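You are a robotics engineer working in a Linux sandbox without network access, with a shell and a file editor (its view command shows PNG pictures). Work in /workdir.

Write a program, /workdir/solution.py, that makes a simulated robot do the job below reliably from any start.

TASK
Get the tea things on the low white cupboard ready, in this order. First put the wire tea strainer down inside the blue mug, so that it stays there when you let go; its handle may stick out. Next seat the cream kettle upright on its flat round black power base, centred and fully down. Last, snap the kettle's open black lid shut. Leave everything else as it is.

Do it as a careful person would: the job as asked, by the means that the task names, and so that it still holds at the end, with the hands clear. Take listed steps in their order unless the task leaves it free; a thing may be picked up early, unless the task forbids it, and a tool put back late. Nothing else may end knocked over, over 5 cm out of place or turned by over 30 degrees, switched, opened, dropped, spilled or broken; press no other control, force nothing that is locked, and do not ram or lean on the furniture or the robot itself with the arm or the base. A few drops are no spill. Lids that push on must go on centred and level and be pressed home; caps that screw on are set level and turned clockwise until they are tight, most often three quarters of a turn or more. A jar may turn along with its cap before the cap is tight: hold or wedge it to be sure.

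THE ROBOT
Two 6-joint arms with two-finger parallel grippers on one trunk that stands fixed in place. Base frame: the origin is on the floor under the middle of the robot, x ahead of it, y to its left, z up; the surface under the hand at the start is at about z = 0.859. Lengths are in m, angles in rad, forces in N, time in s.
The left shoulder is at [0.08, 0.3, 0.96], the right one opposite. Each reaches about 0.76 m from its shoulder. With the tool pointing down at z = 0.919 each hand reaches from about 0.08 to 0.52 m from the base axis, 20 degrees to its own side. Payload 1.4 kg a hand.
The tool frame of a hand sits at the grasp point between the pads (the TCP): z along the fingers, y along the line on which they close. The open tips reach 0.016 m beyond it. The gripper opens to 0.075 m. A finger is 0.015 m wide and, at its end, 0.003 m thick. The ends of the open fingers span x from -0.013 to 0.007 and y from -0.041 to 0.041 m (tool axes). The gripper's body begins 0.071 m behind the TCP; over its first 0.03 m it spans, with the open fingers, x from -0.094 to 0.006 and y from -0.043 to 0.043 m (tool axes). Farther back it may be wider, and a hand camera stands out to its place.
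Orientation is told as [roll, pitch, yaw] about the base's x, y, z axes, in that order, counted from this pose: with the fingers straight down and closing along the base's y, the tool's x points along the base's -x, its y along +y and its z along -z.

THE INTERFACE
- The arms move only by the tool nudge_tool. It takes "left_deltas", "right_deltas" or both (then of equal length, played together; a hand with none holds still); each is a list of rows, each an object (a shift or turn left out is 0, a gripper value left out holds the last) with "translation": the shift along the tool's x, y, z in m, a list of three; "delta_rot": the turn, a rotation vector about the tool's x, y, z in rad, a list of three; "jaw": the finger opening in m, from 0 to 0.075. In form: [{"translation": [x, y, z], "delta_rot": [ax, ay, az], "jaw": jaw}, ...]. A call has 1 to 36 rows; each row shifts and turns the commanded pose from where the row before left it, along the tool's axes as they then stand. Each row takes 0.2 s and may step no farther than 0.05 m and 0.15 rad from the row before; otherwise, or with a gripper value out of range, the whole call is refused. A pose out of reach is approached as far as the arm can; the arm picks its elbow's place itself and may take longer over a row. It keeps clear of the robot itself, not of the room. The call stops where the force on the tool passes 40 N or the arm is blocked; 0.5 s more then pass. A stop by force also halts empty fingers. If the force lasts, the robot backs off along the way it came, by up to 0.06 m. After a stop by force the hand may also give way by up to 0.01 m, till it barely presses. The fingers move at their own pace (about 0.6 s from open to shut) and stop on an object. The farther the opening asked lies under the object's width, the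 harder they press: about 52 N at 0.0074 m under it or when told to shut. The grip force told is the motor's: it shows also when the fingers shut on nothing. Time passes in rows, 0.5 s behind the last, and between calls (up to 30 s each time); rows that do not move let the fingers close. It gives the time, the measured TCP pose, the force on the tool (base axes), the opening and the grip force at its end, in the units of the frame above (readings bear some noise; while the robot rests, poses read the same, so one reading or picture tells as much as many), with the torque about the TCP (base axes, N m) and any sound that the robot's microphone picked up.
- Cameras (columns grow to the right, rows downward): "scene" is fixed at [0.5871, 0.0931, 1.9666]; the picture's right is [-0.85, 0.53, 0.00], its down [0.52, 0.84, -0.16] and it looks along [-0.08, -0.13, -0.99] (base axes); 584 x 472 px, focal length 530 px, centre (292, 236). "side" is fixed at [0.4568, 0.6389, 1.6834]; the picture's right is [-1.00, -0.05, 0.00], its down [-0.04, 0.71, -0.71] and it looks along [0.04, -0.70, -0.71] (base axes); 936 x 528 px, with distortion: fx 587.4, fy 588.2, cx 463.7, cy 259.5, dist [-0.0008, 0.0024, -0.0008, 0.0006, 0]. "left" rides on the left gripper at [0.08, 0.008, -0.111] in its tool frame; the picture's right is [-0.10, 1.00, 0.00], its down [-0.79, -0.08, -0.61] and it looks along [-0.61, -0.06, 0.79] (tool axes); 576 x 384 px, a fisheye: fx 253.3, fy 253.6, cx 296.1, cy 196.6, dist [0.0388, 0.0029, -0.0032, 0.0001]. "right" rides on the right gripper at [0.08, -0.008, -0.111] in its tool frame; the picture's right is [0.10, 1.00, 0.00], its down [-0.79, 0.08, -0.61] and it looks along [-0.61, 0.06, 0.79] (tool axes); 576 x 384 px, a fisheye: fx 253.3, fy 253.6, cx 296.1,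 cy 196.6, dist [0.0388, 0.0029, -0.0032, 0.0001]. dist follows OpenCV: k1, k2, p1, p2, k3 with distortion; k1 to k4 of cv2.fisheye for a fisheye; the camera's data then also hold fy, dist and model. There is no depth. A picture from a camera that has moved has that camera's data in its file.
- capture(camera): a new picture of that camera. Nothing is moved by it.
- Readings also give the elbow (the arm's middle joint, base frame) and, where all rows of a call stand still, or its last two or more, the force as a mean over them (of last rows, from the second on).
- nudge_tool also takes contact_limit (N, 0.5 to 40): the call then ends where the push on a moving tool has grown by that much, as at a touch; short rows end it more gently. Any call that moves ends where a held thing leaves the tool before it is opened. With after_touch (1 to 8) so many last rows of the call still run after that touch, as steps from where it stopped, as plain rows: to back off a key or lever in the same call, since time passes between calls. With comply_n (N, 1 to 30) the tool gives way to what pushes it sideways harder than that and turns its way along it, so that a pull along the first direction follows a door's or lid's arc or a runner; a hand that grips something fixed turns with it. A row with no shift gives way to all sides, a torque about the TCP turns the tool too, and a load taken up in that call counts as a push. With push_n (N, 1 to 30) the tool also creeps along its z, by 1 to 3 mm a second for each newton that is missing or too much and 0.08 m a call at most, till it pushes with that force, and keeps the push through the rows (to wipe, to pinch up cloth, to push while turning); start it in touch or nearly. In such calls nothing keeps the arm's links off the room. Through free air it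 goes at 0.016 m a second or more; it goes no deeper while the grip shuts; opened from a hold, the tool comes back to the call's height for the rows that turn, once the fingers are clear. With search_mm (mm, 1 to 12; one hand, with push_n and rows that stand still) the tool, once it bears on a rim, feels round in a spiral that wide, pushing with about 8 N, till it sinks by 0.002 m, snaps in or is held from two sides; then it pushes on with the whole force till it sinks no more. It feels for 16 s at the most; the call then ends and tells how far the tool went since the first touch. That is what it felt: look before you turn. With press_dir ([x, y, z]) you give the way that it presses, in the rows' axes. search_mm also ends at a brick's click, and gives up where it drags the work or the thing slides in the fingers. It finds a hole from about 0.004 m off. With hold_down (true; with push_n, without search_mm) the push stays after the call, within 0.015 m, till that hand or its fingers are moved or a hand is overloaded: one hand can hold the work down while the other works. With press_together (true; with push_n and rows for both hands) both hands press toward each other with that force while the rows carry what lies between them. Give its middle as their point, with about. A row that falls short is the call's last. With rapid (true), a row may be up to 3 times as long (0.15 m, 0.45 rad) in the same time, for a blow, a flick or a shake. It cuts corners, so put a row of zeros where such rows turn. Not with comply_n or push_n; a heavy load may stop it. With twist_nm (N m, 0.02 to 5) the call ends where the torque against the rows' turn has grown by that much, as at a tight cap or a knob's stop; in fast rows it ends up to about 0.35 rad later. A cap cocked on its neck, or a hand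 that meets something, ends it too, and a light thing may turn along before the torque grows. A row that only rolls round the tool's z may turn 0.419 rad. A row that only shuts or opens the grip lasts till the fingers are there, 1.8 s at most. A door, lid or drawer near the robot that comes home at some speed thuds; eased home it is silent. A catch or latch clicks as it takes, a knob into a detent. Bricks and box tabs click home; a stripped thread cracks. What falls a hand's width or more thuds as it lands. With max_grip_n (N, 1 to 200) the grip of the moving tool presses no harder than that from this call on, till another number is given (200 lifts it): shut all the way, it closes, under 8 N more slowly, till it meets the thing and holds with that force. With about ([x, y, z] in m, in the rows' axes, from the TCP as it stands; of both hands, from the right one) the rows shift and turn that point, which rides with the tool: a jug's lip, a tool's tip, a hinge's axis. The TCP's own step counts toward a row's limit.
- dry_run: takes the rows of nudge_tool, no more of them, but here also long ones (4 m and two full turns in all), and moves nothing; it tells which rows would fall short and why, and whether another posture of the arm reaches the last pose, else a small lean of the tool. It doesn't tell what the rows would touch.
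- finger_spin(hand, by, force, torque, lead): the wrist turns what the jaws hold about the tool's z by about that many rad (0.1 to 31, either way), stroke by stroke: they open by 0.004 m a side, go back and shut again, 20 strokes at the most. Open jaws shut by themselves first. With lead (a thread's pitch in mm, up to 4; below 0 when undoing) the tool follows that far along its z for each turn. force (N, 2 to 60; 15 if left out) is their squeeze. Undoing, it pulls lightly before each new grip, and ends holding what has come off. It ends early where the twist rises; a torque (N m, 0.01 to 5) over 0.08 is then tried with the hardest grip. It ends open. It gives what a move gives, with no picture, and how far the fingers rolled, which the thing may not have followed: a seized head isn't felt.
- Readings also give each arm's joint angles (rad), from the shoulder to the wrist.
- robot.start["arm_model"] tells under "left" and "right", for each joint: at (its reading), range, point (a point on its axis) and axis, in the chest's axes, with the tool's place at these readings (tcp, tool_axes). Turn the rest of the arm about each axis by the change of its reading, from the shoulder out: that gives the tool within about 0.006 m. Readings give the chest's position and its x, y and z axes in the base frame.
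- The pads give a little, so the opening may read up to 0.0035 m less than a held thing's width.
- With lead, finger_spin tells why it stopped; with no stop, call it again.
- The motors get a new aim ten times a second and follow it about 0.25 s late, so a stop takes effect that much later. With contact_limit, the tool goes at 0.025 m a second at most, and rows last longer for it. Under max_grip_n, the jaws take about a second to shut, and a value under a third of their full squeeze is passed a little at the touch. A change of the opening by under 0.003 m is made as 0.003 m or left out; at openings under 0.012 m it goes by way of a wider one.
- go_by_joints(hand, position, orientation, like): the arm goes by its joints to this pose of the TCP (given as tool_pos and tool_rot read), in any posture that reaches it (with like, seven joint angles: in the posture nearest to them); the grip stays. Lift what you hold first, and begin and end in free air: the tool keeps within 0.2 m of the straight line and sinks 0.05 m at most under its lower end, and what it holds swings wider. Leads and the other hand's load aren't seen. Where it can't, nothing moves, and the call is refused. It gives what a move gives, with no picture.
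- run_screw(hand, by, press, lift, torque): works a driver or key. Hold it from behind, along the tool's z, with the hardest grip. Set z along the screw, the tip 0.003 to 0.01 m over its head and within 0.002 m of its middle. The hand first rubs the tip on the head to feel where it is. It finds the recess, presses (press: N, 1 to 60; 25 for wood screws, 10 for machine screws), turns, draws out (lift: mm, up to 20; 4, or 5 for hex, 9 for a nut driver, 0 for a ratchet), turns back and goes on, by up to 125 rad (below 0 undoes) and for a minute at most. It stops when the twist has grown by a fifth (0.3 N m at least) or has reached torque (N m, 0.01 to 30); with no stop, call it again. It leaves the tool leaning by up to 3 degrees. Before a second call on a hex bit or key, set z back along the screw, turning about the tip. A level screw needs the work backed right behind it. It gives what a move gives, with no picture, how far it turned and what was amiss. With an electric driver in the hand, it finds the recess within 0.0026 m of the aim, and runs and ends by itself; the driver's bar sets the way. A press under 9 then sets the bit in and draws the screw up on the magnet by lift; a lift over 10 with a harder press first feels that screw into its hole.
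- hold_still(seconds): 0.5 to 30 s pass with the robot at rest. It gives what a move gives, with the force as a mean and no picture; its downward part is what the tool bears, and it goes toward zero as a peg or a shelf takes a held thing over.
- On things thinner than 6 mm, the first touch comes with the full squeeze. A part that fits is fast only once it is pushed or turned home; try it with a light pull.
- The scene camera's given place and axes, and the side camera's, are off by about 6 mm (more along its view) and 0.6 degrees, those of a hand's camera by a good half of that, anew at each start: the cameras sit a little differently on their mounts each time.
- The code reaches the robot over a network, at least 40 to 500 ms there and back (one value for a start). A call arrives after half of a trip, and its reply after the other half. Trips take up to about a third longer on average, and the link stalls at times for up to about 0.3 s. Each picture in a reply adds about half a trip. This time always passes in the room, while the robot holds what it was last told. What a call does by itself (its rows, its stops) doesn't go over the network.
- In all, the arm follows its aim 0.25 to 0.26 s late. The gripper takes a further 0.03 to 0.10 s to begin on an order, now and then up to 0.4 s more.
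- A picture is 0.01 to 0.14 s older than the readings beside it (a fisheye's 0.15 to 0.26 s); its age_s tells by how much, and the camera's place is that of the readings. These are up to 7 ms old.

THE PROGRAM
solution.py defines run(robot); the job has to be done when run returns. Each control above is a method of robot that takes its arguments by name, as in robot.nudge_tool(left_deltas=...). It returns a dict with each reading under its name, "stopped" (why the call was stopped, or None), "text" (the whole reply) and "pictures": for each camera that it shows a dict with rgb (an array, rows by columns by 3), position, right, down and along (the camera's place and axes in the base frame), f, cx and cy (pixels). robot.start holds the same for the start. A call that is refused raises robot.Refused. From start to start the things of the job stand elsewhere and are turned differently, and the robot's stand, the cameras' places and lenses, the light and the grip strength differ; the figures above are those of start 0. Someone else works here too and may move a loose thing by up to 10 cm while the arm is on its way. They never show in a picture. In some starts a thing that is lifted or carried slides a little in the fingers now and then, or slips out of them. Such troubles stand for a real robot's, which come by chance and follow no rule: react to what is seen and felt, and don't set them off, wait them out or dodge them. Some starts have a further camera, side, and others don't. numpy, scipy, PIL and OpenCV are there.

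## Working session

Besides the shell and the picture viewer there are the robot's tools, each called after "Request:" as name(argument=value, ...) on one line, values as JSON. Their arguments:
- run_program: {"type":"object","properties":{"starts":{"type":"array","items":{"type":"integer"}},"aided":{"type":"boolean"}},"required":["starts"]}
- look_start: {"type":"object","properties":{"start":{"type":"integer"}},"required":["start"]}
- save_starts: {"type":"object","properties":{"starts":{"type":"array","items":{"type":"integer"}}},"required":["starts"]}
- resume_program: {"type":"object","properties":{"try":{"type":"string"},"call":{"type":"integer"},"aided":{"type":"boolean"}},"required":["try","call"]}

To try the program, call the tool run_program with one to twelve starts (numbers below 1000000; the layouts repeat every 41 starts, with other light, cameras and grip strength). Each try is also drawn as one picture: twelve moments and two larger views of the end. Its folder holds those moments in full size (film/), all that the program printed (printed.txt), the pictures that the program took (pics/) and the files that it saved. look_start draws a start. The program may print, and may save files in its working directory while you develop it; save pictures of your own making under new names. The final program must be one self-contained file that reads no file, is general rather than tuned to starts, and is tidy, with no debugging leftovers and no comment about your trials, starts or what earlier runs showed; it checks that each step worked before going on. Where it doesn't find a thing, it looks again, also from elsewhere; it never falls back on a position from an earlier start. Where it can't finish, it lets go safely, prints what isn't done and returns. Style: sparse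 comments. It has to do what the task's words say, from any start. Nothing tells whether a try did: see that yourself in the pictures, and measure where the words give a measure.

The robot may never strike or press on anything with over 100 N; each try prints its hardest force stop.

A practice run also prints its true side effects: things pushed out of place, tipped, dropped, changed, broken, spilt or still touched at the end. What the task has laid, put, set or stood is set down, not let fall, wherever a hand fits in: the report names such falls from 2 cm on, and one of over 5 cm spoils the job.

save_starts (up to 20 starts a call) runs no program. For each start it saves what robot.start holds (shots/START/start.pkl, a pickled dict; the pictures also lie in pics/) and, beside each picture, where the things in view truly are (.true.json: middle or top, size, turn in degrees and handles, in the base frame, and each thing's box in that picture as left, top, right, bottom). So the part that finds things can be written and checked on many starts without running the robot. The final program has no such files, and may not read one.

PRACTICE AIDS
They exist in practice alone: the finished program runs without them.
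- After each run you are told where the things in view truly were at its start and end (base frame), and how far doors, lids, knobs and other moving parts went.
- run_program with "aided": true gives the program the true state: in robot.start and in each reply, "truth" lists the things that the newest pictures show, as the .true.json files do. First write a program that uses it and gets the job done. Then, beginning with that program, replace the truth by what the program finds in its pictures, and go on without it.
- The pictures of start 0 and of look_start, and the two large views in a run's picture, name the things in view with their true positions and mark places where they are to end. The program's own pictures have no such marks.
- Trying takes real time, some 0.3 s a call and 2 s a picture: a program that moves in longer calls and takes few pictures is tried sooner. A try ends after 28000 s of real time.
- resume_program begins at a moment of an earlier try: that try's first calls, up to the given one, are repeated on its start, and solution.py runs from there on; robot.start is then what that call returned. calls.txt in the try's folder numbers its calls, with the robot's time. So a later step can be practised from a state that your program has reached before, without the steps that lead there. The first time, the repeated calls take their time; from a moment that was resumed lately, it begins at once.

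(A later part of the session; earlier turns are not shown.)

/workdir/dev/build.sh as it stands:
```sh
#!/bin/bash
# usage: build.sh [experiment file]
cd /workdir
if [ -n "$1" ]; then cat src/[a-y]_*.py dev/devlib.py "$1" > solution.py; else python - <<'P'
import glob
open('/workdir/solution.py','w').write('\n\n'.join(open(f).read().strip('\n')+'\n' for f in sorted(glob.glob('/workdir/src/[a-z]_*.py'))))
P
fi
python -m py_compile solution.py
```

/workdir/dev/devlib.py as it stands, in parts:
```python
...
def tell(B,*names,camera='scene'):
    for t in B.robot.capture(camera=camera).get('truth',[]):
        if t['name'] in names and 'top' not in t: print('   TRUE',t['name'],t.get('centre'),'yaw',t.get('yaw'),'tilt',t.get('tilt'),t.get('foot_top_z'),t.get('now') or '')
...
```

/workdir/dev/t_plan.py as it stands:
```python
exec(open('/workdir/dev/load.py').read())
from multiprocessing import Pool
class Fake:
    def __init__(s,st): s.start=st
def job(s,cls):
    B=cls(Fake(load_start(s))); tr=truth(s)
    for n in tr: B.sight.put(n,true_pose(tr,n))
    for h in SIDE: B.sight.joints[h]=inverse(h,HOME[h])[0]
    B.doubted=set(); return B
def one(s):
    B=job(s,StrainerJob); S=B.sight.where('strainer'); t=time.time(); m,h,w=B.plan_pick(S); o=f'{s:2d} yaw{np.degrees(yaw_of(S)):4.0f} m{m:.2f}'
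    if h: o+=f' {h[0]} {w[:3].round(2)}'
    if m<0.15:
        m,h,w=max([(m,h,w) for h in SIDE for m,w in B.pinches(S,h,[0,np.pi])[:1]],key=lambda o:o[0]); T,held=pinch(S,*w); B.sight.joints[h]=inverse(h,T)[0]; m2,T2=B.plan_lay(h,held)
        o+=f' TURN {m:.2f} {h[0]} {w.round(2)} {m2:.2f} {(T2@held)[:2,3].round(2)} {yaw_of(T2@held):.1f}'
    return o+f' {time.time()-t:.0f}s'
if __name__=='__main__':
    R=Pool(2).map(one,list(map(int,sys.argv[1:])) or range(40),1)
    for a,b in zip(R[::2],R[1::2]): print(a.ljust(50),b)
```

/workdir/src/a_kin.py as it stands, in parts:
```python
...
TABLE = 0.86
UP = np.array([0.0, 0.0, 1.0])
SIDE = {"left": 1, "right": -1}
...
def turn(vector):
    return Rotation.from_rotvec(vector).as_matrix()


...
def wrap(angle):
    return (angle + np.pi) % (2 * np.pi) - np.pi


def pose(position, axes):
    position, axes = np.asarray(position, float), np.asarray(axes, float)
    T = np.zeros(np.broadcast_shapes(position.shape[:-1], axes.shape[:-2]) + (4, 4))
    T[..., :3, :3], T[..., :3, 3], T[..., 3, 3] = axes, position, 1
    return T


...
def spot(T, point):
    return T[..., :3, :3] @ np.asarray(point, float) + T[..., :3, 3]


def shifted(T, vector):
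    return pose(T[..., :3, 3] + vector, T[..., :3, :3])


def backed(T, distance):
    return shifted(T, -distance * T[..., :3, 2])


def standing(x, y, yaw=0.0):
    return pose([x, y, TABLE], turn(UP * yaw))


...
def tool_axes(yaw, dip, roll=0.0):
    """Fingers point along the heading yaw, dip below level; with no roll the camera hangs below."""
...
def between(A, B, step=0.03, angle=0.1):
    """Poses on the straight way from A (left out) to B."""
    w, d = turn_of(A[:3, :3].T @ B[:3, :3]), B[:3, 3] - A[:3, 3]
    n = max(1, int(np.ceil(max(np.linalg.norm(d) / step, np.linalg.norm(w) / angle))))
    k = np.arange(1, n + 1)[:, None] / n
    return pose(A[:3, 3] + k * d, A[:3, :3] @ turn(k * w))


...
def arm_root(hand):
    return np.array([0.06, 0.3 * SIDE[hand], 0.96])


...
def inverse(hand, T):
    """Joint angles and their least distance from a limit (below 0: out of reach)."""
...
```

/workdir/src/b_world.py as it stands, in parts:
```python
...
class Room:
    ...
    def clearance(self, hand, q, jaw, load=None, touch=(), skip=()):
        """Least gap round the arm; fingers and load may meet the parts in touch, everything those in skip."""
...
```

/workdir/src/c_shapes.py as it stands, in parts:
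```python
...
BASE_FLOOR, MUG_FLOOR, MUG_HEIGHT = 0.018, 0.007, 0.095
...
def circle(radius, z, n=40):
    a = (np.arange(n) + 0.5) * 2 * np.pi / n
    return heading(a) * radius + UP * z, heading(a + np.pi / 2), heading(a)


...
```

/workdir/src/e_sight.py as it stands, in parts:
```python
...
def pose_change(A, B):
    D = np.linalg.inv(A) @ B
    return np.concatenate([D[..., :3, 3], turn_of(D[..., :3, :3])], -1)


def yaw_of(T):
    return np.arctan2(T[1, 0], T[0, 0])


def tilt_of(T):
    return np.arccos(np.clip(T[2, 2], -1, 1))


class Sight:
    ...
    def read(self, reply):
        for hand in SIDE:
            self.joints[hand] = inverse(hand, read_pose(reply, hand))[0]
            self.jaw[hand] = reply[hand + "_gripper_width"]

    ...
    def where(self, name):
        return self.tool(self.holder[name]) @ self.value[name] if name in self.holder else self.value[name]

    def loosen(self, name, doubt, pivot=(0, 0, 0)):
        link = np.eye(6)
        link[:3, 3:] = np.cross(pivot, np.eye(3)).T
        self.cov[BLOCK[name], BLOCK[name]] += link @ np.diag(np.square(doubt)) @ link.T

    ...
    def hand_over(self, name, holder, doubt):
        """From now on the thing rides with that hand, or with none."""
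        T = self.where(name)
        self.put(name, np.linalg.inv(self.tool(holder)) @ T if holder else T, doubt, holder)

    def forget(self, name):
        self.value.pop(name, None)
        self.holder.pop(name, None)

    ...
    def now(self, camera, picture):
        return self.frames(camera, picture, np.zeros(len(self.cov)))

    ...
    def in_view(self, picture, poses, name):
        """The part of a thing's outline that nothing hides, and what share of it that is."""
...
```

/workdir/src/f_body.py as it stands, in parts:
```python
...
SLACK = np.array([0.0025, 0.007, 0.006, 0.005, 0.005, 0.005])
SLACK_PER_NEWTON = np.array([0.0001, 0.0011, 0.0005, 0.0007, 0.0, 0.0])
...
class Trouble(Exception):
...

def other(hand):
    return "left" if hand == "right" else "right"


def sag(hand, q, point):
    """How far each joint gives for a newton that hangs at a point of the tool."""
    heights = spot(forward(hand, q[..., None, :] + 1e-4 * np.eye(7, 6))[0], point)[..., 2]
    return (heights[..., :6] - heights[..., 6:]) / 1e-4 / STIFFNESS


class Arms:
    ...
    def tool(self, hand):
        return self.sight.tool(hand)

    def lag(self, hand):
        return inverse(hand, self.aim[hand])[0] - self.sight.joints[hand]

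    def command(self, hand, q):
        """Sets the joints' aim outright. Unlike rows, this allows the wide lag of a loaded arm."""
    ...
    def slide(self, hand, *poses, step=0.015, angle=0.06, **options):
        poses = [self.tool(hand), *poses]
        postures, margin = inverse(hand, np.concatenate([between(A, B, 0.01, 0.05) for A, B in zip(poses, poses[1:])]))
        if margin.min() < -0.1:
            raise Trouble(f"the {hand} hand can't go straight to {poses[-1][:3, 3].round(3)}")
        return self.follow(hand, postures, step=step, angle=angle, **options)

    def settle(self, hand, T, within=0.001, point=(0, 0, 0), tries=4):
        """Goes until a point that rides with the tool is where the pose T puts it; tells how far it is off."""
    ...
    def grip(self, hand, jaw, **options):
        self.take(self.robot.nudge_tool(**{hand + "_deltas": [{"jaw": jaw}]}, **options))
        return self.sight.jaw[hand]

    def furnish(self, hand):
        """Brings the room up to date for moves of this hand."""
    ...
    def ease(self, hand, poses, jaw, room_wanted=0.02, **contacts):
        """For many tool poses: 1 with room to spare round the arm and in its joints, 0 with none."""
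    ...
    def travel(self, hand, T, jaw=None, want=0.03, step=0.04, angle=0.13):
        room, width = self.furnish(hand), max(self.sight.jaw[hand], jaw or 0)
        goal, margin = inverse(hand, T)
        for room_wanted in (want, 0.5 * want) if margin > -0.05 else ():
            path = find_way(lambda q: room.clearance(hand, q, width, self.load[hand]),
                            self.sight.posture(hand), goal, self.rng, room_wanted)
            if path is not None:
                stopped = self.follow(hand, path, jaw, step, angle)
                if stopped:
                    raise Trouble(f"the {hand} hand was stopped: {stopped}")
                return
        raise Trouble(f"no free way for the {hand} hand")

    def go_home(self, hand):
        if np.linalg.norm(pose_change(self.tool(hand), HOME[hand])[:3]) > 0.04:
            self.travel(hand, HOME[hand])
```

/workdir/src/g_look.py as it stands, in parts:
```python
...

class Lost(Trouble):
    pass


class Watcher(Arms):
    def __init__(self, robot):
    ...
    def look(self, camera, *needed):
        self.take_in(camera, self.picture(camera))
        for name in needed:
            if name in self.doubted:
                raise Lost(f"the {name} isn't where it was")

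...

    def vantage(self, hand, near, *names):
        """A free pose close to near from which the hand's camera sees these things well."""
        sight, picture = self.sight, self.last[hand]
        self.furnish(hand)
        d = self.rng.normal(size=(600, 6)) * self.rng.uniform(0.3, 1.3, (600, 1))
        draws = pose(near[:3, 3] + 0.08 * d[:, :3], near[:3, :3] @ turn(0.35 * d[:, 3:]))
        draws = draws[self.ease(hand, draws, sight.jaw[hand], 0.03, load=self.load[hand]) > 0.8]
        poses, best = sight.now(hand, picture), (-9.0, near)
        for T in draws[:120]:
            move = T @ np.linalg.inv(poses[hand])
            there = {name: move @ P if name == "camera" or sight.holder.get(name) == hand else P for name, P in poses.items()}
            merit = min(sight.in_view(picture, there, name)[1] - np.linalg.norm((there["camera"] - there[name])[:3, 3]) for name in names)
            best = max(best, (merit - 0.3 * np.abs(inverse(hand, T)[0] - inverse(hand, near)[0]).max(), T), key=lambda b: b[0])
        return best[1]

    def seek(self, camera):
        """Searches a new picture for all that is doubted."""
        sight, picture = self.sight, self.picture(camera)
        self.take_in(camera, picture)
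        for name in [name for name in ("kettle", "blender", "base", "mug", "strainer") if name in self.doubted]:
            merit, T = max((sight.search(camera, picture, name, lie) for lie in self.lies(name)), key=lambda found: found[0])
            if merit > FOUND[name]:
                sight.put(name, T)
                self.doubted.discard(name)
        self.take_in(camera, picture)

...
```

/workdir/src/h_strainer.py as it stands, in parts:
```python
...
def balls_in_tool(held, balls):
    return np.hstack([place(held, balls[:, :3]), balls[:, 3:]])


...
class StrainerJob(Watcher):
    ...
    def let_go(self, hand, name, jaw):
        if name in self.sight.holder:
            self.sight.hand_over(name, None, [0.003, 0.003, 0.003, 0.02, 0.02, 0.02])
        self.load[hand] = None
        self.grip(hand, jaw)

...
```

View /tmp/m1.png

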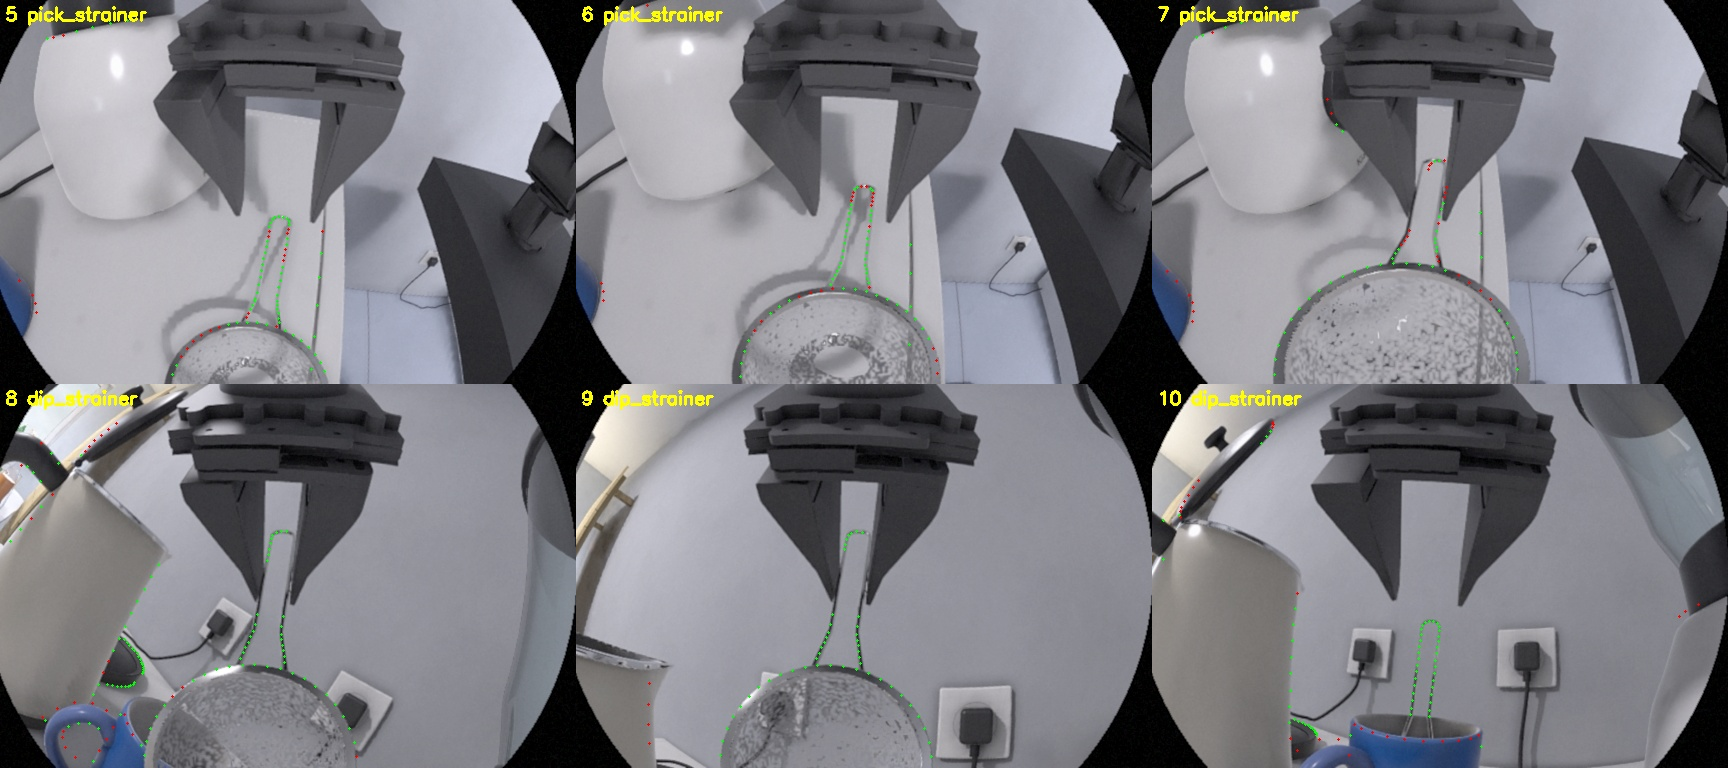

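```bash
cd /workdir; python - <<'P'
import re
f='src/g_look.py'; s=open(f).read()
a=s.index("    def vantage("); b=s.index("    def seek(")
s=s[:a]+'''    def vantage(self, hand, near, *names):
        """A free pose close to near from which the hand's camera sees these things well."""
        sight, picture = self.sight, self.last[hand]
        self.furnish(hand)
        poses, best = sight.now(hand, picture), (-9.0, near)
        for width in (1.0, 0.5, 0.25):
            d = self.rng.normal(size=(400, 6)) * self.rng.uniform(0.3, 1.3, (400, 1)) * width
            draws = pose(best[1][:3, 3] + 0.08 * d[:, :3], best[1][:3, :3] @ turn(0.45 * d[:, 3:]))
            for T in draws[self.ease(hand, draws, sight.jaw[hand], 0.03, load=self.load[hand]) > 0.8][:60]:
                move = T @ np.linalg.inv(poses[hand])
                there = {name: move @ P if name == "camera" or sight.holder.get(name) == hand else P for name, P in poses.items()}
                merit = min(2 * min(sight.in_view(picture, there, name)[1], 0.85)
                            - np.linalg.norm((there["camera"] - there[name])[:3, 3]) for name in names)
                merit -= 0.25 * np.linalg.norm(inverse(hand, T)[0] - inverse(hand, near)[0])
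                best = max(best, (merit, T), key=lambda b: b[0])
        return best[1]

'''+s[b:]
s=s.replace('''class Lost(Trouble):
    pass


''','')
open(f,'w').write(s)
f='src/f_body.py'; s=open(f).read()
s=s.replace('''def other(hand):''','''class Lost(Trouble):
    """Something isn't as expected, and a new look may put that right."""


def other(hand):''')
s=s.replace('''raise Trouble(f"the {hand} hand was stopped: {stopped}")''','''raise Lost(f"the {hand} hand was stopped: {stopped}")''')
open(f,'w').write(s)
P
cat > src/i_kettle.py <<'E'
# ---------------------------------------------------------------- the kettle

KETTLE_CENTRE = (0.005, 0.0, 0.08)
KETTLE_BALLS = np.array([(0, 0, 0.07, 0.078), (0, 0, 0.15, 0.068), (-0.065, 0, 0.185, 0.014), (0.055, -0.095, 0.024, 0.018)]
                        + [(0.056, y, z, 0.03) for y, z in ((0.035, 0.26), (-0.035, 0.26), (0, 0.295))]
                        + [(x, y, 0.02, 0.03) for x, y, _ in circle(0.05, 0, 10)[0]])
HANDLE_JAW = 0.06
CARRY_HEIGHT = 0.038


def handle_grip(K, dip, height=0.124):
    """The fingers take the handle's upright and their tips prop the kettle's wall."""
    axes = K[..., :3, :3] @ tool_axes(np.pi, dip)
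    tips = spot(K, [np.interp(height, [0.08, 0.19], [0.0716, 0.0584]), 0, height])
    return pose(tips - axes @ [-0.008, 0, 0.016], axes)


def upright(K, height):
    return shifted(standing(K[0, 3], K[1, 3], yaw_of(K)), UP * height)


def hops(*poses):
    return np.concatenate([between(A, B, 0.06, 0.2) for A, B in zip(poses, poses[1:])])


class KettleJob(StrainerJob):
    def on_base(self, yaw, height=0.0):
        B = self.sight.where("base")
        seat = B @ pose(UP * (BASE_FLOOR + height), turn(np.asarray(yaw - yaw_of(B))[..., None] * UP))
        return seat

    def rate_carry(self, hand, held, kettles):
        load = balls_in_tool(held, KETTLE_BALLS)
        return self.ease(hand, kettles @ np.linalg.inv(held), 0.025, load=load, touch=("table", "base"),
                         skip=("kettle", "kettle handle", "kettle lid"))

    def plan_seat(self, hand, held):
        """Merit of the best turn for the kettle on its base, and that turn."""
        away = self.sight.where("base")[:3, 3] - arm_root(hand)
        turns = np.arange(-0.9, 0.91, 0.1)
        yaws = np.arctan2(away[1], away[0]) + np.pi + turns
        merit = np.minimum(*(self.rate_carry(hand, held, self.on_base(yaws, height)) for height in (0.0, 0.02)))
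        back = backed(self.on_base(yaws) @ np.linalg.inv(held), 0.075)
        merit = np.minimum(merit, self.ease(hand, back, HANDLE_JAW, skip=("kettle", "kettle handle", "kettle lid")))
        merit -= 0.3 * np.abs(turns)
        return merit.max(), yaws[merit.argmax()]

    def plan_handle(self):
        """Merit, hand and dip of the best hold on the handle."""
        K, best = self.sight.where("kettle"), (-1.0, None, None)
        for hand in SIDE:
            self.furnish(hand)
            for dip in (0.58, 0.5, 0.42, 0.66):
                T = handle_grip(K, dip)
                merit = self.ease(hand, np.stack([T, backed(T, 0.075)]), HANDLE_JAW, skip=("kettle", "kettle handle")).min()
                merit = min(merit, self.plan_seat(hand, np.linalg.inv(T) @ K)[0]) - 1.5 * abs(dip - 0.58)
                best = max(best, (merit, hand, dip), key=lambda b: b[0])
        return best

    def plan_carry(self, hand, goal):
        held, start = self.sight.value["kettle"], upright(self.sight.where("kettle"), CARRY_HEIGHT)
        self.furnish(hand)
        middle, best = between(start, goal, 9, 9 * np.pi)[0], (-9.0, None)
        middle = shifted(middle, (start - goal)[:3, 3] / 2)
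        for width in np.linspace(0, 1, 60):
            d = self.rng.normal(size=3) * width
            via = middle @ pose(0.07 * d * [1, 1, 0], turn(UP * (0.3 * d[2] + wrap(yaw_of(start) - yaw_of(goal)) / 2)))
            path = hops(start, via, goal) if width else hops(start, goal)
            merit = self.rate_carry(hand, held, path)
            best = max(best, (0.7 * merit.min() + 0.3 * merit.mean() - 0.03 * len(path), path), key=lambda b: b[0])
        return best[1]

    def take_handle(self, hand, dip):
        sight = self.sight

        def tool_at(distance):
            return backed(handle_grip(sight.where("kettle"), dip), distance)

        self.go_home(other(hand))
        self.travel(hand, tool_at(0.11), HANDLE_JAW)
        self.look(hand, "kettle")
        self.settle(hand, tool_at(0.075), 0.002)
        self.look(hand, "kettle")
        self.slide(hand, tool_at(0.004))
        self.settle(hand, tool_at(0.0), tries=2)
        self.grip(hand, 0.0)
        sight.loosen("kettle", [0.002, 0.002, 0.001, 0.01, 0.01, 0.03])
        self.look(hand)
        sight.hand_over("kettle", hand, [0.001] * 3 + [0.01] * 3)
        self.load[hand] = balls_in_tool(sight.value["kettle"], KETTLE_BALLS)
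        self.weight, self.bias = 0.0, np.zeros(6)
        if "kettle" in self.doubted or not 0.014 < sight.jaw[hand] < 0.027:
            raise Lost("the kettle's handle isn't in the fingers")

    def bear(self, hand, K, hanging=True):
        """Aims the joints past the kettle's pose K by as much as they give under its weight, and learns from the outcome."""
        sight = self.sight
        held, before = sight.value["kettle"], sight.joints[hand]
        centre, slack = spot(held, KETTLE_CENTRE), SLACK + self.weight * SLACK_PER_NEWTON
        q = inverse(hand, K @ np.linalg.inv(held))[0] - sight.value[hand + " joints"]
        aim = q + self.weight * sag(hand, q, centre) + self.bias + 0.85 * slack * np.clip((q - before) / 0.003, -1, 1)
        stopped = self.command(hand, aim)
        if stopped or sight.jaw[hand] < 0.012:
            raise Lost(f"the kettle can't be carried on: {stopped or 'it has left the fingers'}")
        if hanging:
            give, moved = sag(hand, sight.joints[hand], centre), sight.joints[hand] - before
            rest = self.lag(hand) - self.weight * give - self.bias
            rest -= np.where(np.abs(moved) > 0.002, slack * np.sign(moved), np.clip(rest, -slack, slack))
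            more = (rest * give / slack**2).sum() / (give**2 / slack**2).sum()
            self.weight += more
            self.bias = np.clip(self.bias + 0.7 * (rest - more * give), -0.05, 0.05)

    def check_kettle(self, hand, *needed):
        sight = self.sight
        sight.loosen("kettle", [0.001, 0.001, 0.002, 0.02, 0.04, 0.02], (0.11, 0, 0.16))
        sight.loosen(hand + " joints", [0.003, 0.006, 0.006, 0.006, 0.005, 0.005])
        self.look(hand, "kettle", *needed)

    def lift_kettle(self, hand):
        sight = self.sight
        K = sight.where("kettle")
        goal = upright(K, K[2, 3] - TABLE + 0.018)
        for self.weight in (3.0, 6.0):
            self.bear(hand, shifted(K, 0.004 * UP), hanging=False)
        for step in range(10):
            self.bias *= 0
            self.bear(hand, goal)
            if sight.where("kettle")[2, 3] > goal[2, 3] - 0.006:
                self.check_kettle(hand)
                if sight.where("kettle")[2, 3] > goal[2, 3] - 0.008:
                    return
        raise Lost("the kettle doesn't come up")

    def off_centre(self):
        return np.linalg.norm(spot(np.linalg.inv(self.sight.where("base")), self.sight.where("kettle")[:3, 3])[:2])

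    def carry_to_base(self, hand):
        sight = self.sight
        self.furnish(hand)
        yaw = self.plan_seat(hand, sight.value["kettle"])[1]
        self.bear(hand, upright(sight.where("kettle"), CARRY_HEIGHT))
        self.check_kettle(hand)
        for K in self.plan_carry(hand, upright(self.on_base(yaw), CARRY_HEIGHT)):
            self.bear(hand, K)
            self.check_kettle(hand, "base")
        for height, within, tries in ((0.012, 0.0025, 5), (0.004, 0.0025, 2)):
            for _ in range(tries):
                self.bear(hand, self.on_base(yaw, height), hanging=height > 0.01)
                self.check_kettle(hand, "base")
                if self.off_centre() < within:
                    break
        return self.on_base(yaw, -0.002)

    def set_kettle_down(self, hand, K):
        for share in (0.7, 0.55, 0.0):
            self.weight, self.bias = share * self.weight, share * self.bias
            self.bear(hand, K, hanging=False)
        self.command(hand, self.sight.joints[hand])

    def leave_handle(self, hand):
        self.let_go(hand, "kettle", HANDLE_JAW)
        self.slide(hand, backed(self.tool(hand), 0.08))
        self.look(hand)
E
cat > dev/exp8.py <<'E'
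_bear=KettleJob.bear
def _b(self,hand,K,hanging=True):
    _bear(self,hand,K,hanging); N=self.sight.where('kettle')
    print('   bear',((N-K)[:3,3]*1e3).round(1),(pose_change(K,N)[3:]*57.3).round(1),f'W{self.weight:.1f}',(self.bias*1e3).round(0))
KettleJob.bear=_b
def run(robot):
    B=KettleJob(robot); S=B.sight
    try:
        B.seek('scene')
        for h in SIDE:
            B.slide(h,shifted(B.tool(h),[0,0,0.07]),step=0.03); B.go_home(h)
        B.seek('scene')
        m,h,dip=B.plan_handle(); print(m,h,dip)
        B.take_handle(h,dip); B.lift_kettle(h); tell(B,'kettle'); K=B.carry_to_base(h); tell(B,'kettle','kettle base'); B.set_kettle_down(h,K); B.check_kettle(h); print(B.off_centre()); B.leave_handle(h)
        print('DONE',B.off_centre(),S.where('kettle')[:3,3],S.where('base')[:3,3]); tell(B,'kettle','kettle base')
    except Trouble as e: print('TROUBLE',e)
E
dev/build.sh dev/exp8.py
cat > /tmp/t.py <<'E'
exec(open('/workdir/dev/t_plan.py').read().split('def one')[0])
for s in range(40):
    B=job(s,KettleJob); B.sight.forget('strainer'); m,h,d=B.plan_handle(); K=B.sight.where('kettle')
    o=f'{s} m{m:.2f} {h} {d}'
    if h:
        held=np.linalg.inv(handle_grip(K,d))@K; B.furnish(h); m2,y=B.plan_seat(h,held); B.sight.joints[h]=inverse(h,handle_grip(K,d))[0]; B.sight.hand_over('kettle',h,None)
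        p=B.plan_carry(h,upright(B.on_base(y),CARRY_HEIGHT)); o+=f' seat {m2:.2f} yaw {np.degrees(y):.0f} hops {len(p)} ease {B.rate_carry(h,held,p).min():.2f} base {B.sight.where("base")[:2,3].round(2)}'
    print(o)
E
OMP_NUM_THREADS=1 python /tmp/t.py
```

```text
0 m0.88 left 0.5 seat 1.00 yaw 176 hops 5 ease 1.00 base [0.68 0.26]
1 m0.88 left 0.5 seat 1.00 yaw 167 hops 4 ease 1.00 base [0.67 0.16]
2 m0.88 left 0.5 seat 1.00 yaw 168 hops 4 ease 1.00 base [0.72 0.16]
3 m0.88 left 0.5 seat 1.00 yaw 182 hops 5 ease 1.00 base [0.64 0.32]
4 m0.88 left 0.5 seat 1.00 yaw 179 hops 4 ease 1.00 base [0.62 0.29]
5 m0.88 left 0.5 seat 1.00 yaw 172 hops 4 ease 1.00 base [0.72 0.21]
6 m0.88 left 0.5 seat 1.00 yaw 172 hops 5 ease 1.00 base [0.59 0.23]
7 m0.88 left 0.5 seat 1.00 yaw 179 hops 5 ease 1.00 base [0.7  0.29]
8 m0.88 left 0.5 seat 1.00 yaw 173 hops 5 ease 1.00 base [0.61 0.23]
9 m0.88 left 0.5 seat 1.00 yaw 180 hops 4 ease 1.00 base [0.56 0.3 ]
10 m0.88 left 0.5 seat 1.00 yaw 167 hops 4 ease 1.00 base [0.74 0.14]
11 m0.88 left 0.5 seat 1.00 yaw 166 hops 4 ease 1.00 base [0.69 0.14]
12 m0.88 left 0.5 seat 1.00 yaw 174 hops 4 ease 1.00 base [0.77 0.23]
13 m0.88 left 0.5 seat 1.00 yaw 162 hops 3 ease 1.00 base [0.72 0.08]
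14 m0.88 left 0.5 seat 1.00 yaw 165 hops 3 ease 1.00 base [0.68 0.13]
15 m-1.00 None None
16 m0.88 left 0.5 seat 1.00 yaw 168 hops 3 ease 1.00 base [0.63 0.18]
17 m0.88 left 0.5 seat 1.00 yaw 177 hops 5 ease 1.00 base [0.62 0.27]
18 m-1.00 None None
19 m0.88 left 0.5 seat 1.00 yaw 180 hops 5 ease 1.00 base [0.58 0.3 ]
20 m0.88 left 0.5 seat 1.00 yaw 165 hops 3 ease 1.00 base [0.68 0.13]
21 m0.88 left 0.5 seat 1.00 yaw 159 hops 3 ease 1.00 base [0.63 0.08]
22 m0.88 left 0.5 seat 1.00 yaw 174 hops 5 ease 1.00 base [0.63 0.24]
23 m0.88 left 0.5 seat 1.00 yaw 165 hops 3 ease 1.00 base [0.68 0.13]
24 m0.88 left 0.5 seat 1.00 yaw 153 hops 3 ease 1.00 base [ 0.65 -0.  ]
25 m0.88 left 0.5 seat 1.00 yaw 178 hops 4 ease 1.00 base [0.66 0.28]
26 m0.88 left 0.5 seat 1.00 yaw 184 hops 5 ease 1.00 base [0.55 0.34]
27 m0.88 left 0.5 seat 1.00 yaw 165 hops 4 ease 1.00 base [0.69 0.14]
28 m0.88 left 0.5 seat 1.00 yaw 161 hops 3 ease 1.00 base [0.68 0.08]
29 m0.88 left 0.5 seat 1.00 yaw 176 hops 5 ease 1.00 base [0.71 0.25]
30 m0.88 left 0.5 seat 1.00 yaw 164 hops 3 ease 1.00 base [0.71 0.12]
31 m0.88 left 0.5 seat 1.00 yaw 171 hops 4 ease 1.00 base [0.51 0.23]
32 m0.88 left 0.5 seat 1.00 yaw 165 hops 4 ease 1.00 base [0.77 0.11]
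33 m0.88 left 0.5 seat 1.00 yaw 173 hops 4 ease 1.00 base [0.56 0.24]
34 m0.88 left 0.5 seat 1.00 yaw 172 hops 4 ease 1.00 base [0.58 0.22]
35 m0.88 left 0.5 seat 1.00 yaw 182 hops 5 ease 1.00 base [0.69 0.32]
36 m0.88 left 0.5 seat 1.00 yaw 165 hops 3 ease 1.00 base [0.68 0.14]
37 m0.88 left 0.5 seat 1.00 yaw 175 hops 4 ease 1.00 base [0.54 0.26]
38 m0.88 left 0.5 seat 1.00 yaw 177 hops 5 ease 1.00 base [0.73 0.26]
39 m0.88 left 0.5 seat 1.00 yaw 172 hops 5 ease 1.00 base [0.61 0.23]
```

```bash
cd /workdir; python - <<'P'
f='src/i_kettle.py'; s=open(f).read()
s=s.replace("for dip in (0.58, 0.5, 0.42, 0.66):","for dip in (0.56, 0.48, 0.4):").replace("abs(dip - 0.58)","(0.56 - dip)")
s=s.replace('''backed(T, 0.075)]), HANDLE_JAW, skip=''','''backed(T, 0.075)]), HANDLE_JAW, 0.008, skip=''')
open(f,'w').write(s)
P
dev/build.sh dev/exp8.py; cat > /tmp/t.py <<'E'
exec(open('/workdir/dev/t_plan.py').read().split('def one')[0])
B=job(7,KettleJob); B.sight.forget('strainer'); print(B.plan_handle()); K=B.sight.where('kettle')
for d in (.4,.48,.56,.6,.64):
    q=inverse('left',handle_grip(K,d))[0]; print(d,B.room.clearance('left',q,0.06,skip=('kettle','kettle handle')),B.room.clearance('left',q,0.06,touch=('kettle','kettle handle')))
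E
OMP_NUM_THREADS=1 python /tmp/t.py
```

```text
(np.float64(0.9999999999999999), 'left', 0.56)
0.4 -0.039647664288134 -0.039647664288134
0.48 -0.037934938447995524 -0.037934938447995524
0.56 -0.034989505471477514 -0.034989505471477514
0.6 -0.03310302255908804 -0.03310302255908804
0.64 -0.0309631321351135 -0.0309631321351135
```

Request:
run_program(starts=[7,12], aided=true)

```text
start 7: the program ran to its end; ended at 52 s after 30 calls; force stops 0; side effects: kettle is still touched; picture: runs/020_start7/film.png
truly, at the start (base frame, m): tea strainer middle [0.44, -0.13, 0.884], turned -90.0 degrees; mug top [0.593, -0.114, 0.867], turned 155.0 degrees; kettle middle [0.519, 0.07, 0.958], turned -180.0 degrees; kettle base top [0.702, 0.293, 0.877], turned 133.0 degrees; kettle lid middle [0.497, 0.069, 1.116], turned to 81.9 degrees (shut 0.0, open 82.0); kettle switch middle [0.495, 0.167, 0.882], turned to -0.0 degrees (shut 0.0, open 14.0); blender speed dial middle [0.477, -0.29, 0.945], turned to 0.0 degrees (shut 0.0, open 120.0); right cupboard door middle [0.367, -0.244, 0.67], turned to 0.0 degrees (shut 0.0, open 108.0); left cupboard door middle [0.367, 0.204, 0.67], turned to 0.0 degrees (shut 0.0, open 108.0); blender middle [0.57, -0.29, 0.935], turned -90.0 degrees; blender drive middle [0.57, -0.29, 1.006], turned to 0.0 degrees (shut 0.0, open 180.0); kettle base middle [0.702, 0.293, 0.871], turned 133.0 degrees; blender jug middle [0.57, -0.315, 1.113], turned -90.0 degrees; mug middle [0.577, -0.106, 0.907], turned 155.0 degrees; kettle base cord middle [0.712, 0.156, 0.902]; blender lid middle [0.57, -0.29, 1.222], turned -90.0 degrees
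truly, at the end (base frame, m): tea strainer middle [0.44, -0.13, 0.884], turned -90.0 degrees; mug top [0.593, -0.114, 0.867], turned 155.0 degrees; kettle middle [0.515, 0.07, 0.965], turned -180.0 degrees; kettle base top [0.702, 0.293, 0.877], turned 133.0 degrees; kettle lid middle [0.498, 0.067, 1.124], turned to 81.8 degrees (shut 0.0, open 82.0); kettle switch middle [0.489, 0.168, 0.892], turned to 0.0 degrees (shut 0.0, open 14.0); mug middle [0.577, -0.106, 0.907], turned 155.0 degrees; kettle base cord middle [0.712, 0.156, 0.902]; blender speed dial middle [0.477, -0.29, 0.945], turned to 0.0 degrees (shut 0.0, open 120.0); blender jug middle [0.57, -0.315, 1.113], turned -90.0 degrees; blender lid middle [0.57, -0.29, 1.222], turned -90.0 degrees; blender drive middle [0.57, -0.29, 1.006], turned to 0.0 degrees (shut 0.0, open 180.0); kettle base middle [0.702, 0.293, 0.871], turned 133.0 degrees; blender middle [0.57, -0.29, 0.935], turned -90.0 degrees; kettle base plug middle [0.828, 0.11, 1.02], turned -90.0 degrees; left cupboard door middle [0.367, 0.204, 0.67], turned to 0.0 degrees (shut 0.0, open 108.0)
truly, parts that move: kettle lid turns from 0 (shut) to 82 (open) degrees: 81.9 at the start, 81.8 to 81.9 on the way, 81.8 at the end; kettle switch turns from 0 (shut) to 14 (open) degrees: -0 at the start, -0 to -0 on the way, 0 at the end; blender speed dial turns from 0 (shut) to 120 (open) degrees: 0 at the start, 0 to 0 on the way, 0 at the end; right cupboard door turns from 0 (shut) to 108 (open) degrees: 0 at the start, 0 to 0 on the way, 0 at the end; left cupboard door turns from 0 (shut) to 108 (open) degrees: 0 at the start, 0 to 0 on the way, 0 at the end; blender drive turns from 0 (shut) to 180 (open) degrees: 0 at the start, 0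 to 0 on the way, 0 at the end
1 t0 s run  DOUBT kettle mug base blender strainer
2 t0 s run ke86/8 mu68/10 ba98/10 st95/10 bl84/9
3 t15 s run ke82/8 mu68/10 ba98/10 st98/10 bl86/10
4 t15 s run ke81/8 mu68/10 ba98/10 st98/10 bl88/10
0.9999999999999999 left 0.56
5 t24 l take_handle ke97/8 mu100/10 ba94/10 st89/10 bl88/5
6 t28 l take_handle ke96/7 mu100/10 ba91/10 st91/8 bl93/5
7 t37 l take_handle ke94/5 mu100/10 ba96/8 st86/2 bl100/2
   bear [ 0.6 -0.6 -2. ] [0.2 0.2 0.2] W3.0 [0. 0. 0. 0. 0. 0.]
   bear [ 1.3 -0.4 -1.1] [0.3 0.3 0.3] W6.0 [0. 0. 0. 0. 0. 0.]
   bear [ -4.4   0.9 -11.4] [-0.5 -1.  -0. ] W6.2 [ 4. -6. -8.  2. -1.  3.]
   bear [ -4.5   3.6 -11. ] [-0.6 -1.3  0.2] W6.9 [-2. -3. -1.  1.  0.  3.]
   bear [ -5.    1.4 -10.7] [-0.6 -1.2  0. ] W7.3 [ 2. -5. -2. -2. -2.  4.]
   bear [ -4.2   3.6 -10.4] [-0.7 -1.2  0. ] W7.7 [-2. -4. -2. -2. -2.  0.]
   bear [ -4.9   1.5 -10. ] [-0.7 -1.2 -0.2] W8.2 [ 2. -4. -1. -2. -1.  0.]
   bear [-5.   1.5 -9.6] [-0.7 -1.2 -0.2] W8.7 [ 0. -4.  0. -2. -2.  0.]
   bear [-4.   2.6 -9.5] [-0.7 -1.1 -0. ] W9.0 [-2. -4. -2. -2. -1.  0.]
   bear [-4.2  1.5 -9. ] [-0.6 -1.1 -0.1] W9.5 [ 0. -4. -0. -2. -1.  0.]
   bear [-3.3  2.6 -8.2] [-0.5 -1.   0.1] W9.8 [ 0. -4. -0. -3. -2.  7.]
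   bear [-2.3  1.2 -6.2] [-0.4 -0.7  0. ] W9.9 [ 0. -3.  0. -2. -1.  1.]
TROUBLE the kettle doesn't come up

start 12: the program ran to its end; ended at 50 s after 34 calls; force stops 0; side effects: kettle is still touched; picture: runs/020_start12/film.png
truly, at the start (base frame, m): tea strainer middle [0.47, -0.205, 0.884], turned 97.0 degrees; mug top [0.644, -0.118, 0.867], turned -166.0 degrees; kettle middle [0.569, 0.07, 0.958], turned -180.0 degrees; kettle base top [0.767, 0.226, 0.866], turned -75.0 degrees; kettle lid middle [0.547, 0.069, 1.116], turned to 81.9 degrees (shut 0.0, open 82.0); blender speed dial middle [0.527, -0.29, 0.945], turned to 0.0 degrees (shut 0.0, open 120.0); kettle switch middle [0.545, 0.167, 0.882], turned to -0.0 degrees (shut 0.0, open 14.0); right cupboard door middle [0.417, -0.244, 0.67], turned to 0.0 degrees (shut 0.0, open 108.0); blender middle [0.62, -0.29, 0.935], turned -90.0 degrees; left cupboard door middle [0.417, 0.204, 0.67], turned to 0.0 degrees (shut 0.0, open 108.0); blender jug middle [0.62, -0.315, 1.113], turned -90.0 degrees; mug middle [0.627, -0.122, 0.907], turned -166.0 degrees; kettle base middle [0.767, 0.226, 0.871], turned -75.0 degrees; blender lid middle [0.62, -0.29, 1.222], turned -90.0 degrees; kettle base cord middle [0.776, 0.122, 0.906]; blender cord middle [0.812, -0.19, 0.889]
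truly, at the end (base frame, m): tea strainer middle [0.47, -0.205, 0.884], turned 97.0 degrees; mug top [0.644, -0.118, 0.867], turned -166.0 degrees; kettle middle [0.562, 0.069, 0.965], turned -180.0 degrees; kettle base top [0.767, 0.226, 0.866], turned -75.0 degrees; kettle lid middle [0.551, 0.067, 1.124], turned to 81.7 degrees (shut 0.0, open 82.0); kettle switch middle [0.532, 0.166, 0.892], turned to 0.0 degrees (shut 0.0, open 14.0); mug middle [0.627, -0.122, 0.907], turned -166.0 degrees; kettle base cord middle [0.776, 0.122, 0.906]; blender speed dial middle [0.527, -0.29, 0.945], turned to 0.0 degrees (shut 0.0, open 120.0); kettle base middle [0.767, 0.226, 0.871], turned -75.0 degrees; blender jug middle [0.62, -0.315, 1.113], turned -90.0 degrees; kettle base plug middle [0.878, 0.11, 1.02], turned -90.0 degrees; blender lid middle [0.62, -0.29, 1.222], turned -90.0 degrees; left cupboard door middle [0.417, 0.204, 0.67], turned to 0.0 degrees (shut 0.0, open 108.0); blender middle [0.62, -0.29, 0.935], turned -90.0 degrees; blender cord middle [0.812, -0.19, 0.889]
truly, parts that move: kettle lid turns from 0 (shut) to 82 (open) degrees: 81.9 at the start, 81.7 to 81.9 on the way, 81.7 at the end; blender speed dial turns from 0 (shut) to 120 (open) degrees: 0 at the start, 0 to 0 on the way, 0 at the end; kettle switch turns from 0 (shut) to 14 (open) degrees: -0 at the start, -0 to -0 on the way, 0 at the end; right cupboard door turns from 0 (shut) to 108 (open) degrees: 0 at the start, 0 to 0 on the way, 0 at the end; left cupboard door turns from 0 (shut) to 108 (open) degrees: 0 at the start, 0 to 0 on the way, 0 at the end
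1 t0 s run  DOUBT mug base blender strainer kettle
2 t0 s run ke76/9 mu73/10 ba100/10 st94/9 bl77/7
3 t15 s run ke78/9 mu71/10 ba100/10 st75/10 bl83/8
4 t15 s run ke79/9 mu71/10 ba100/10 st74/10 bl86/8
0.9999999999999999 left 0.56
5 t21 l take_handle ke96/8 mu90/10 ba100/6 st84/6 bl84/5
6 t25 l take_handle ke95/7 mu84/10 ba100/6 st83/3 bl82/5
7 t33 l take_handle ke93/5 mu81/10 ba99/6 bl100/2
   bear [-1.3 -1.8 -2.9] [ 0.2 -0.2  0. ] W3.0 [0. 0. 0. 0. 0. 0.]
   bear [-0.2 -1.5 -0.7] [0.4 0.  0.1] W6.0 [0. 0. 0. 0. 0. 0.]
   bear [-1.8 -0.7 -9. ] [ 0.2 -0.7  0.1] W6.2 [ 0. -5. -4.  5.  3.  5.]
   bear [-2.1 -1.4 -8.8] [ 0.1 -0.7 -0. ] W6.3 [ 1. -5. -5.  4.  2.  5.]
   bear [-1.5 -1.1 -7.8] [ 0.  -0.6 -0. ] W6.4 [ 0. -5. -2.  3.  2.  3.]
   bear [-0.9 -0.3 -6.6] [ 0.  -0.5  0.1] W6.5 [ 0. -5. -1.  2.  1.  3.]
   bear [-0.9 -0.7 -6.5] [ 0.1 -0.5 -0. ] W6.9 [ 0. -3. -0.  8.  8.  3.]
   bear [ 0.7 -1.3 -4.3] [-0.1 -0.1 -0.1] W6.2 [ 0. -9. -4.  6.  4. -1.]
8 t42 l lift_kettle ke95/4 mu83/10 ba100/5 bl100/2 ke j20.6 at [0.591 0.063 0.866] in [ 0.074 -0.001  0.134]
   bear [-0.5  0.2 -6.2] [-0.1 -0.7 -0.1] W6.4 [-2. -5.  1.  3.  4.  1.]
   bear [ 0.4  0.  -5.4] [-0.1 -0.3 -0. ] W6.3 [-1. -6. -7.  5.  3. -0.]
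9 t46 l lift_kettle ke90/4 mu83/10 ba99/5 bl100/2 ke j20.6 at [0.59  0.063 0.866] in [ 0.086 -0.001  0.125]
   bear [-3.6  0.5 -9.5] [-0.3 -1.1 -0.1] W6.8 [-0. -4. -0.  1.  1.  4.]
   bear [-3.3  0.7 -9.3] [-0.3 -1.1 -0.1] W7.3 [ 0. -4.  2.  1.  2.  3.]
TROUBLE the kettle doesn't come up
```

```bash
cd /workdir; python - <<'P'
f='src/i_kettle.py'; s=open(f).read()
s=s.replace("[0.0716, 0.0584]","[0.0686, 0.0554]")
a=s.index("    def lift_kettle("); b=s.index("    def off_centre(")
s=s[:a]+'''    def lift_kettle(self, hand):
        sight = self.sight
        K = sight.where("kettle")
        goal = upright(K, K[2, 3] - TABLE + 0.022)
        for self.weight in (3.5, 7.0):
            self.bear(hand, shifted(K, 0.001 * self.weight * UP), hanging=False)
        for self.weight in np.arange(9.0, 16.0, 1.0):
            self.bear(hand, goal, hanging=False)
            self.check_kettle(hand)
            K = sight.where("kettle")
            if K[2, 3] - 0.078 * np.sin(tilt_of(K)) > goal[2, 3] - 0.014:
                return
        raise Lost("the kettle doesn't come up")

'''+s[b:]
open(f,'w').write(s)
f='dev/exp8.py'; s=open(f).read()
s=s.replace("(self.bias*1e3).round(0))","(self.bias*1e3).round(0),'off',(self.sight.value[hand+' joints']*1e3).round(0)[1:4])")
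open(f,'w').write(s)
P
dev/build.sh dev/exp8.py
```

```text
(no output)
```

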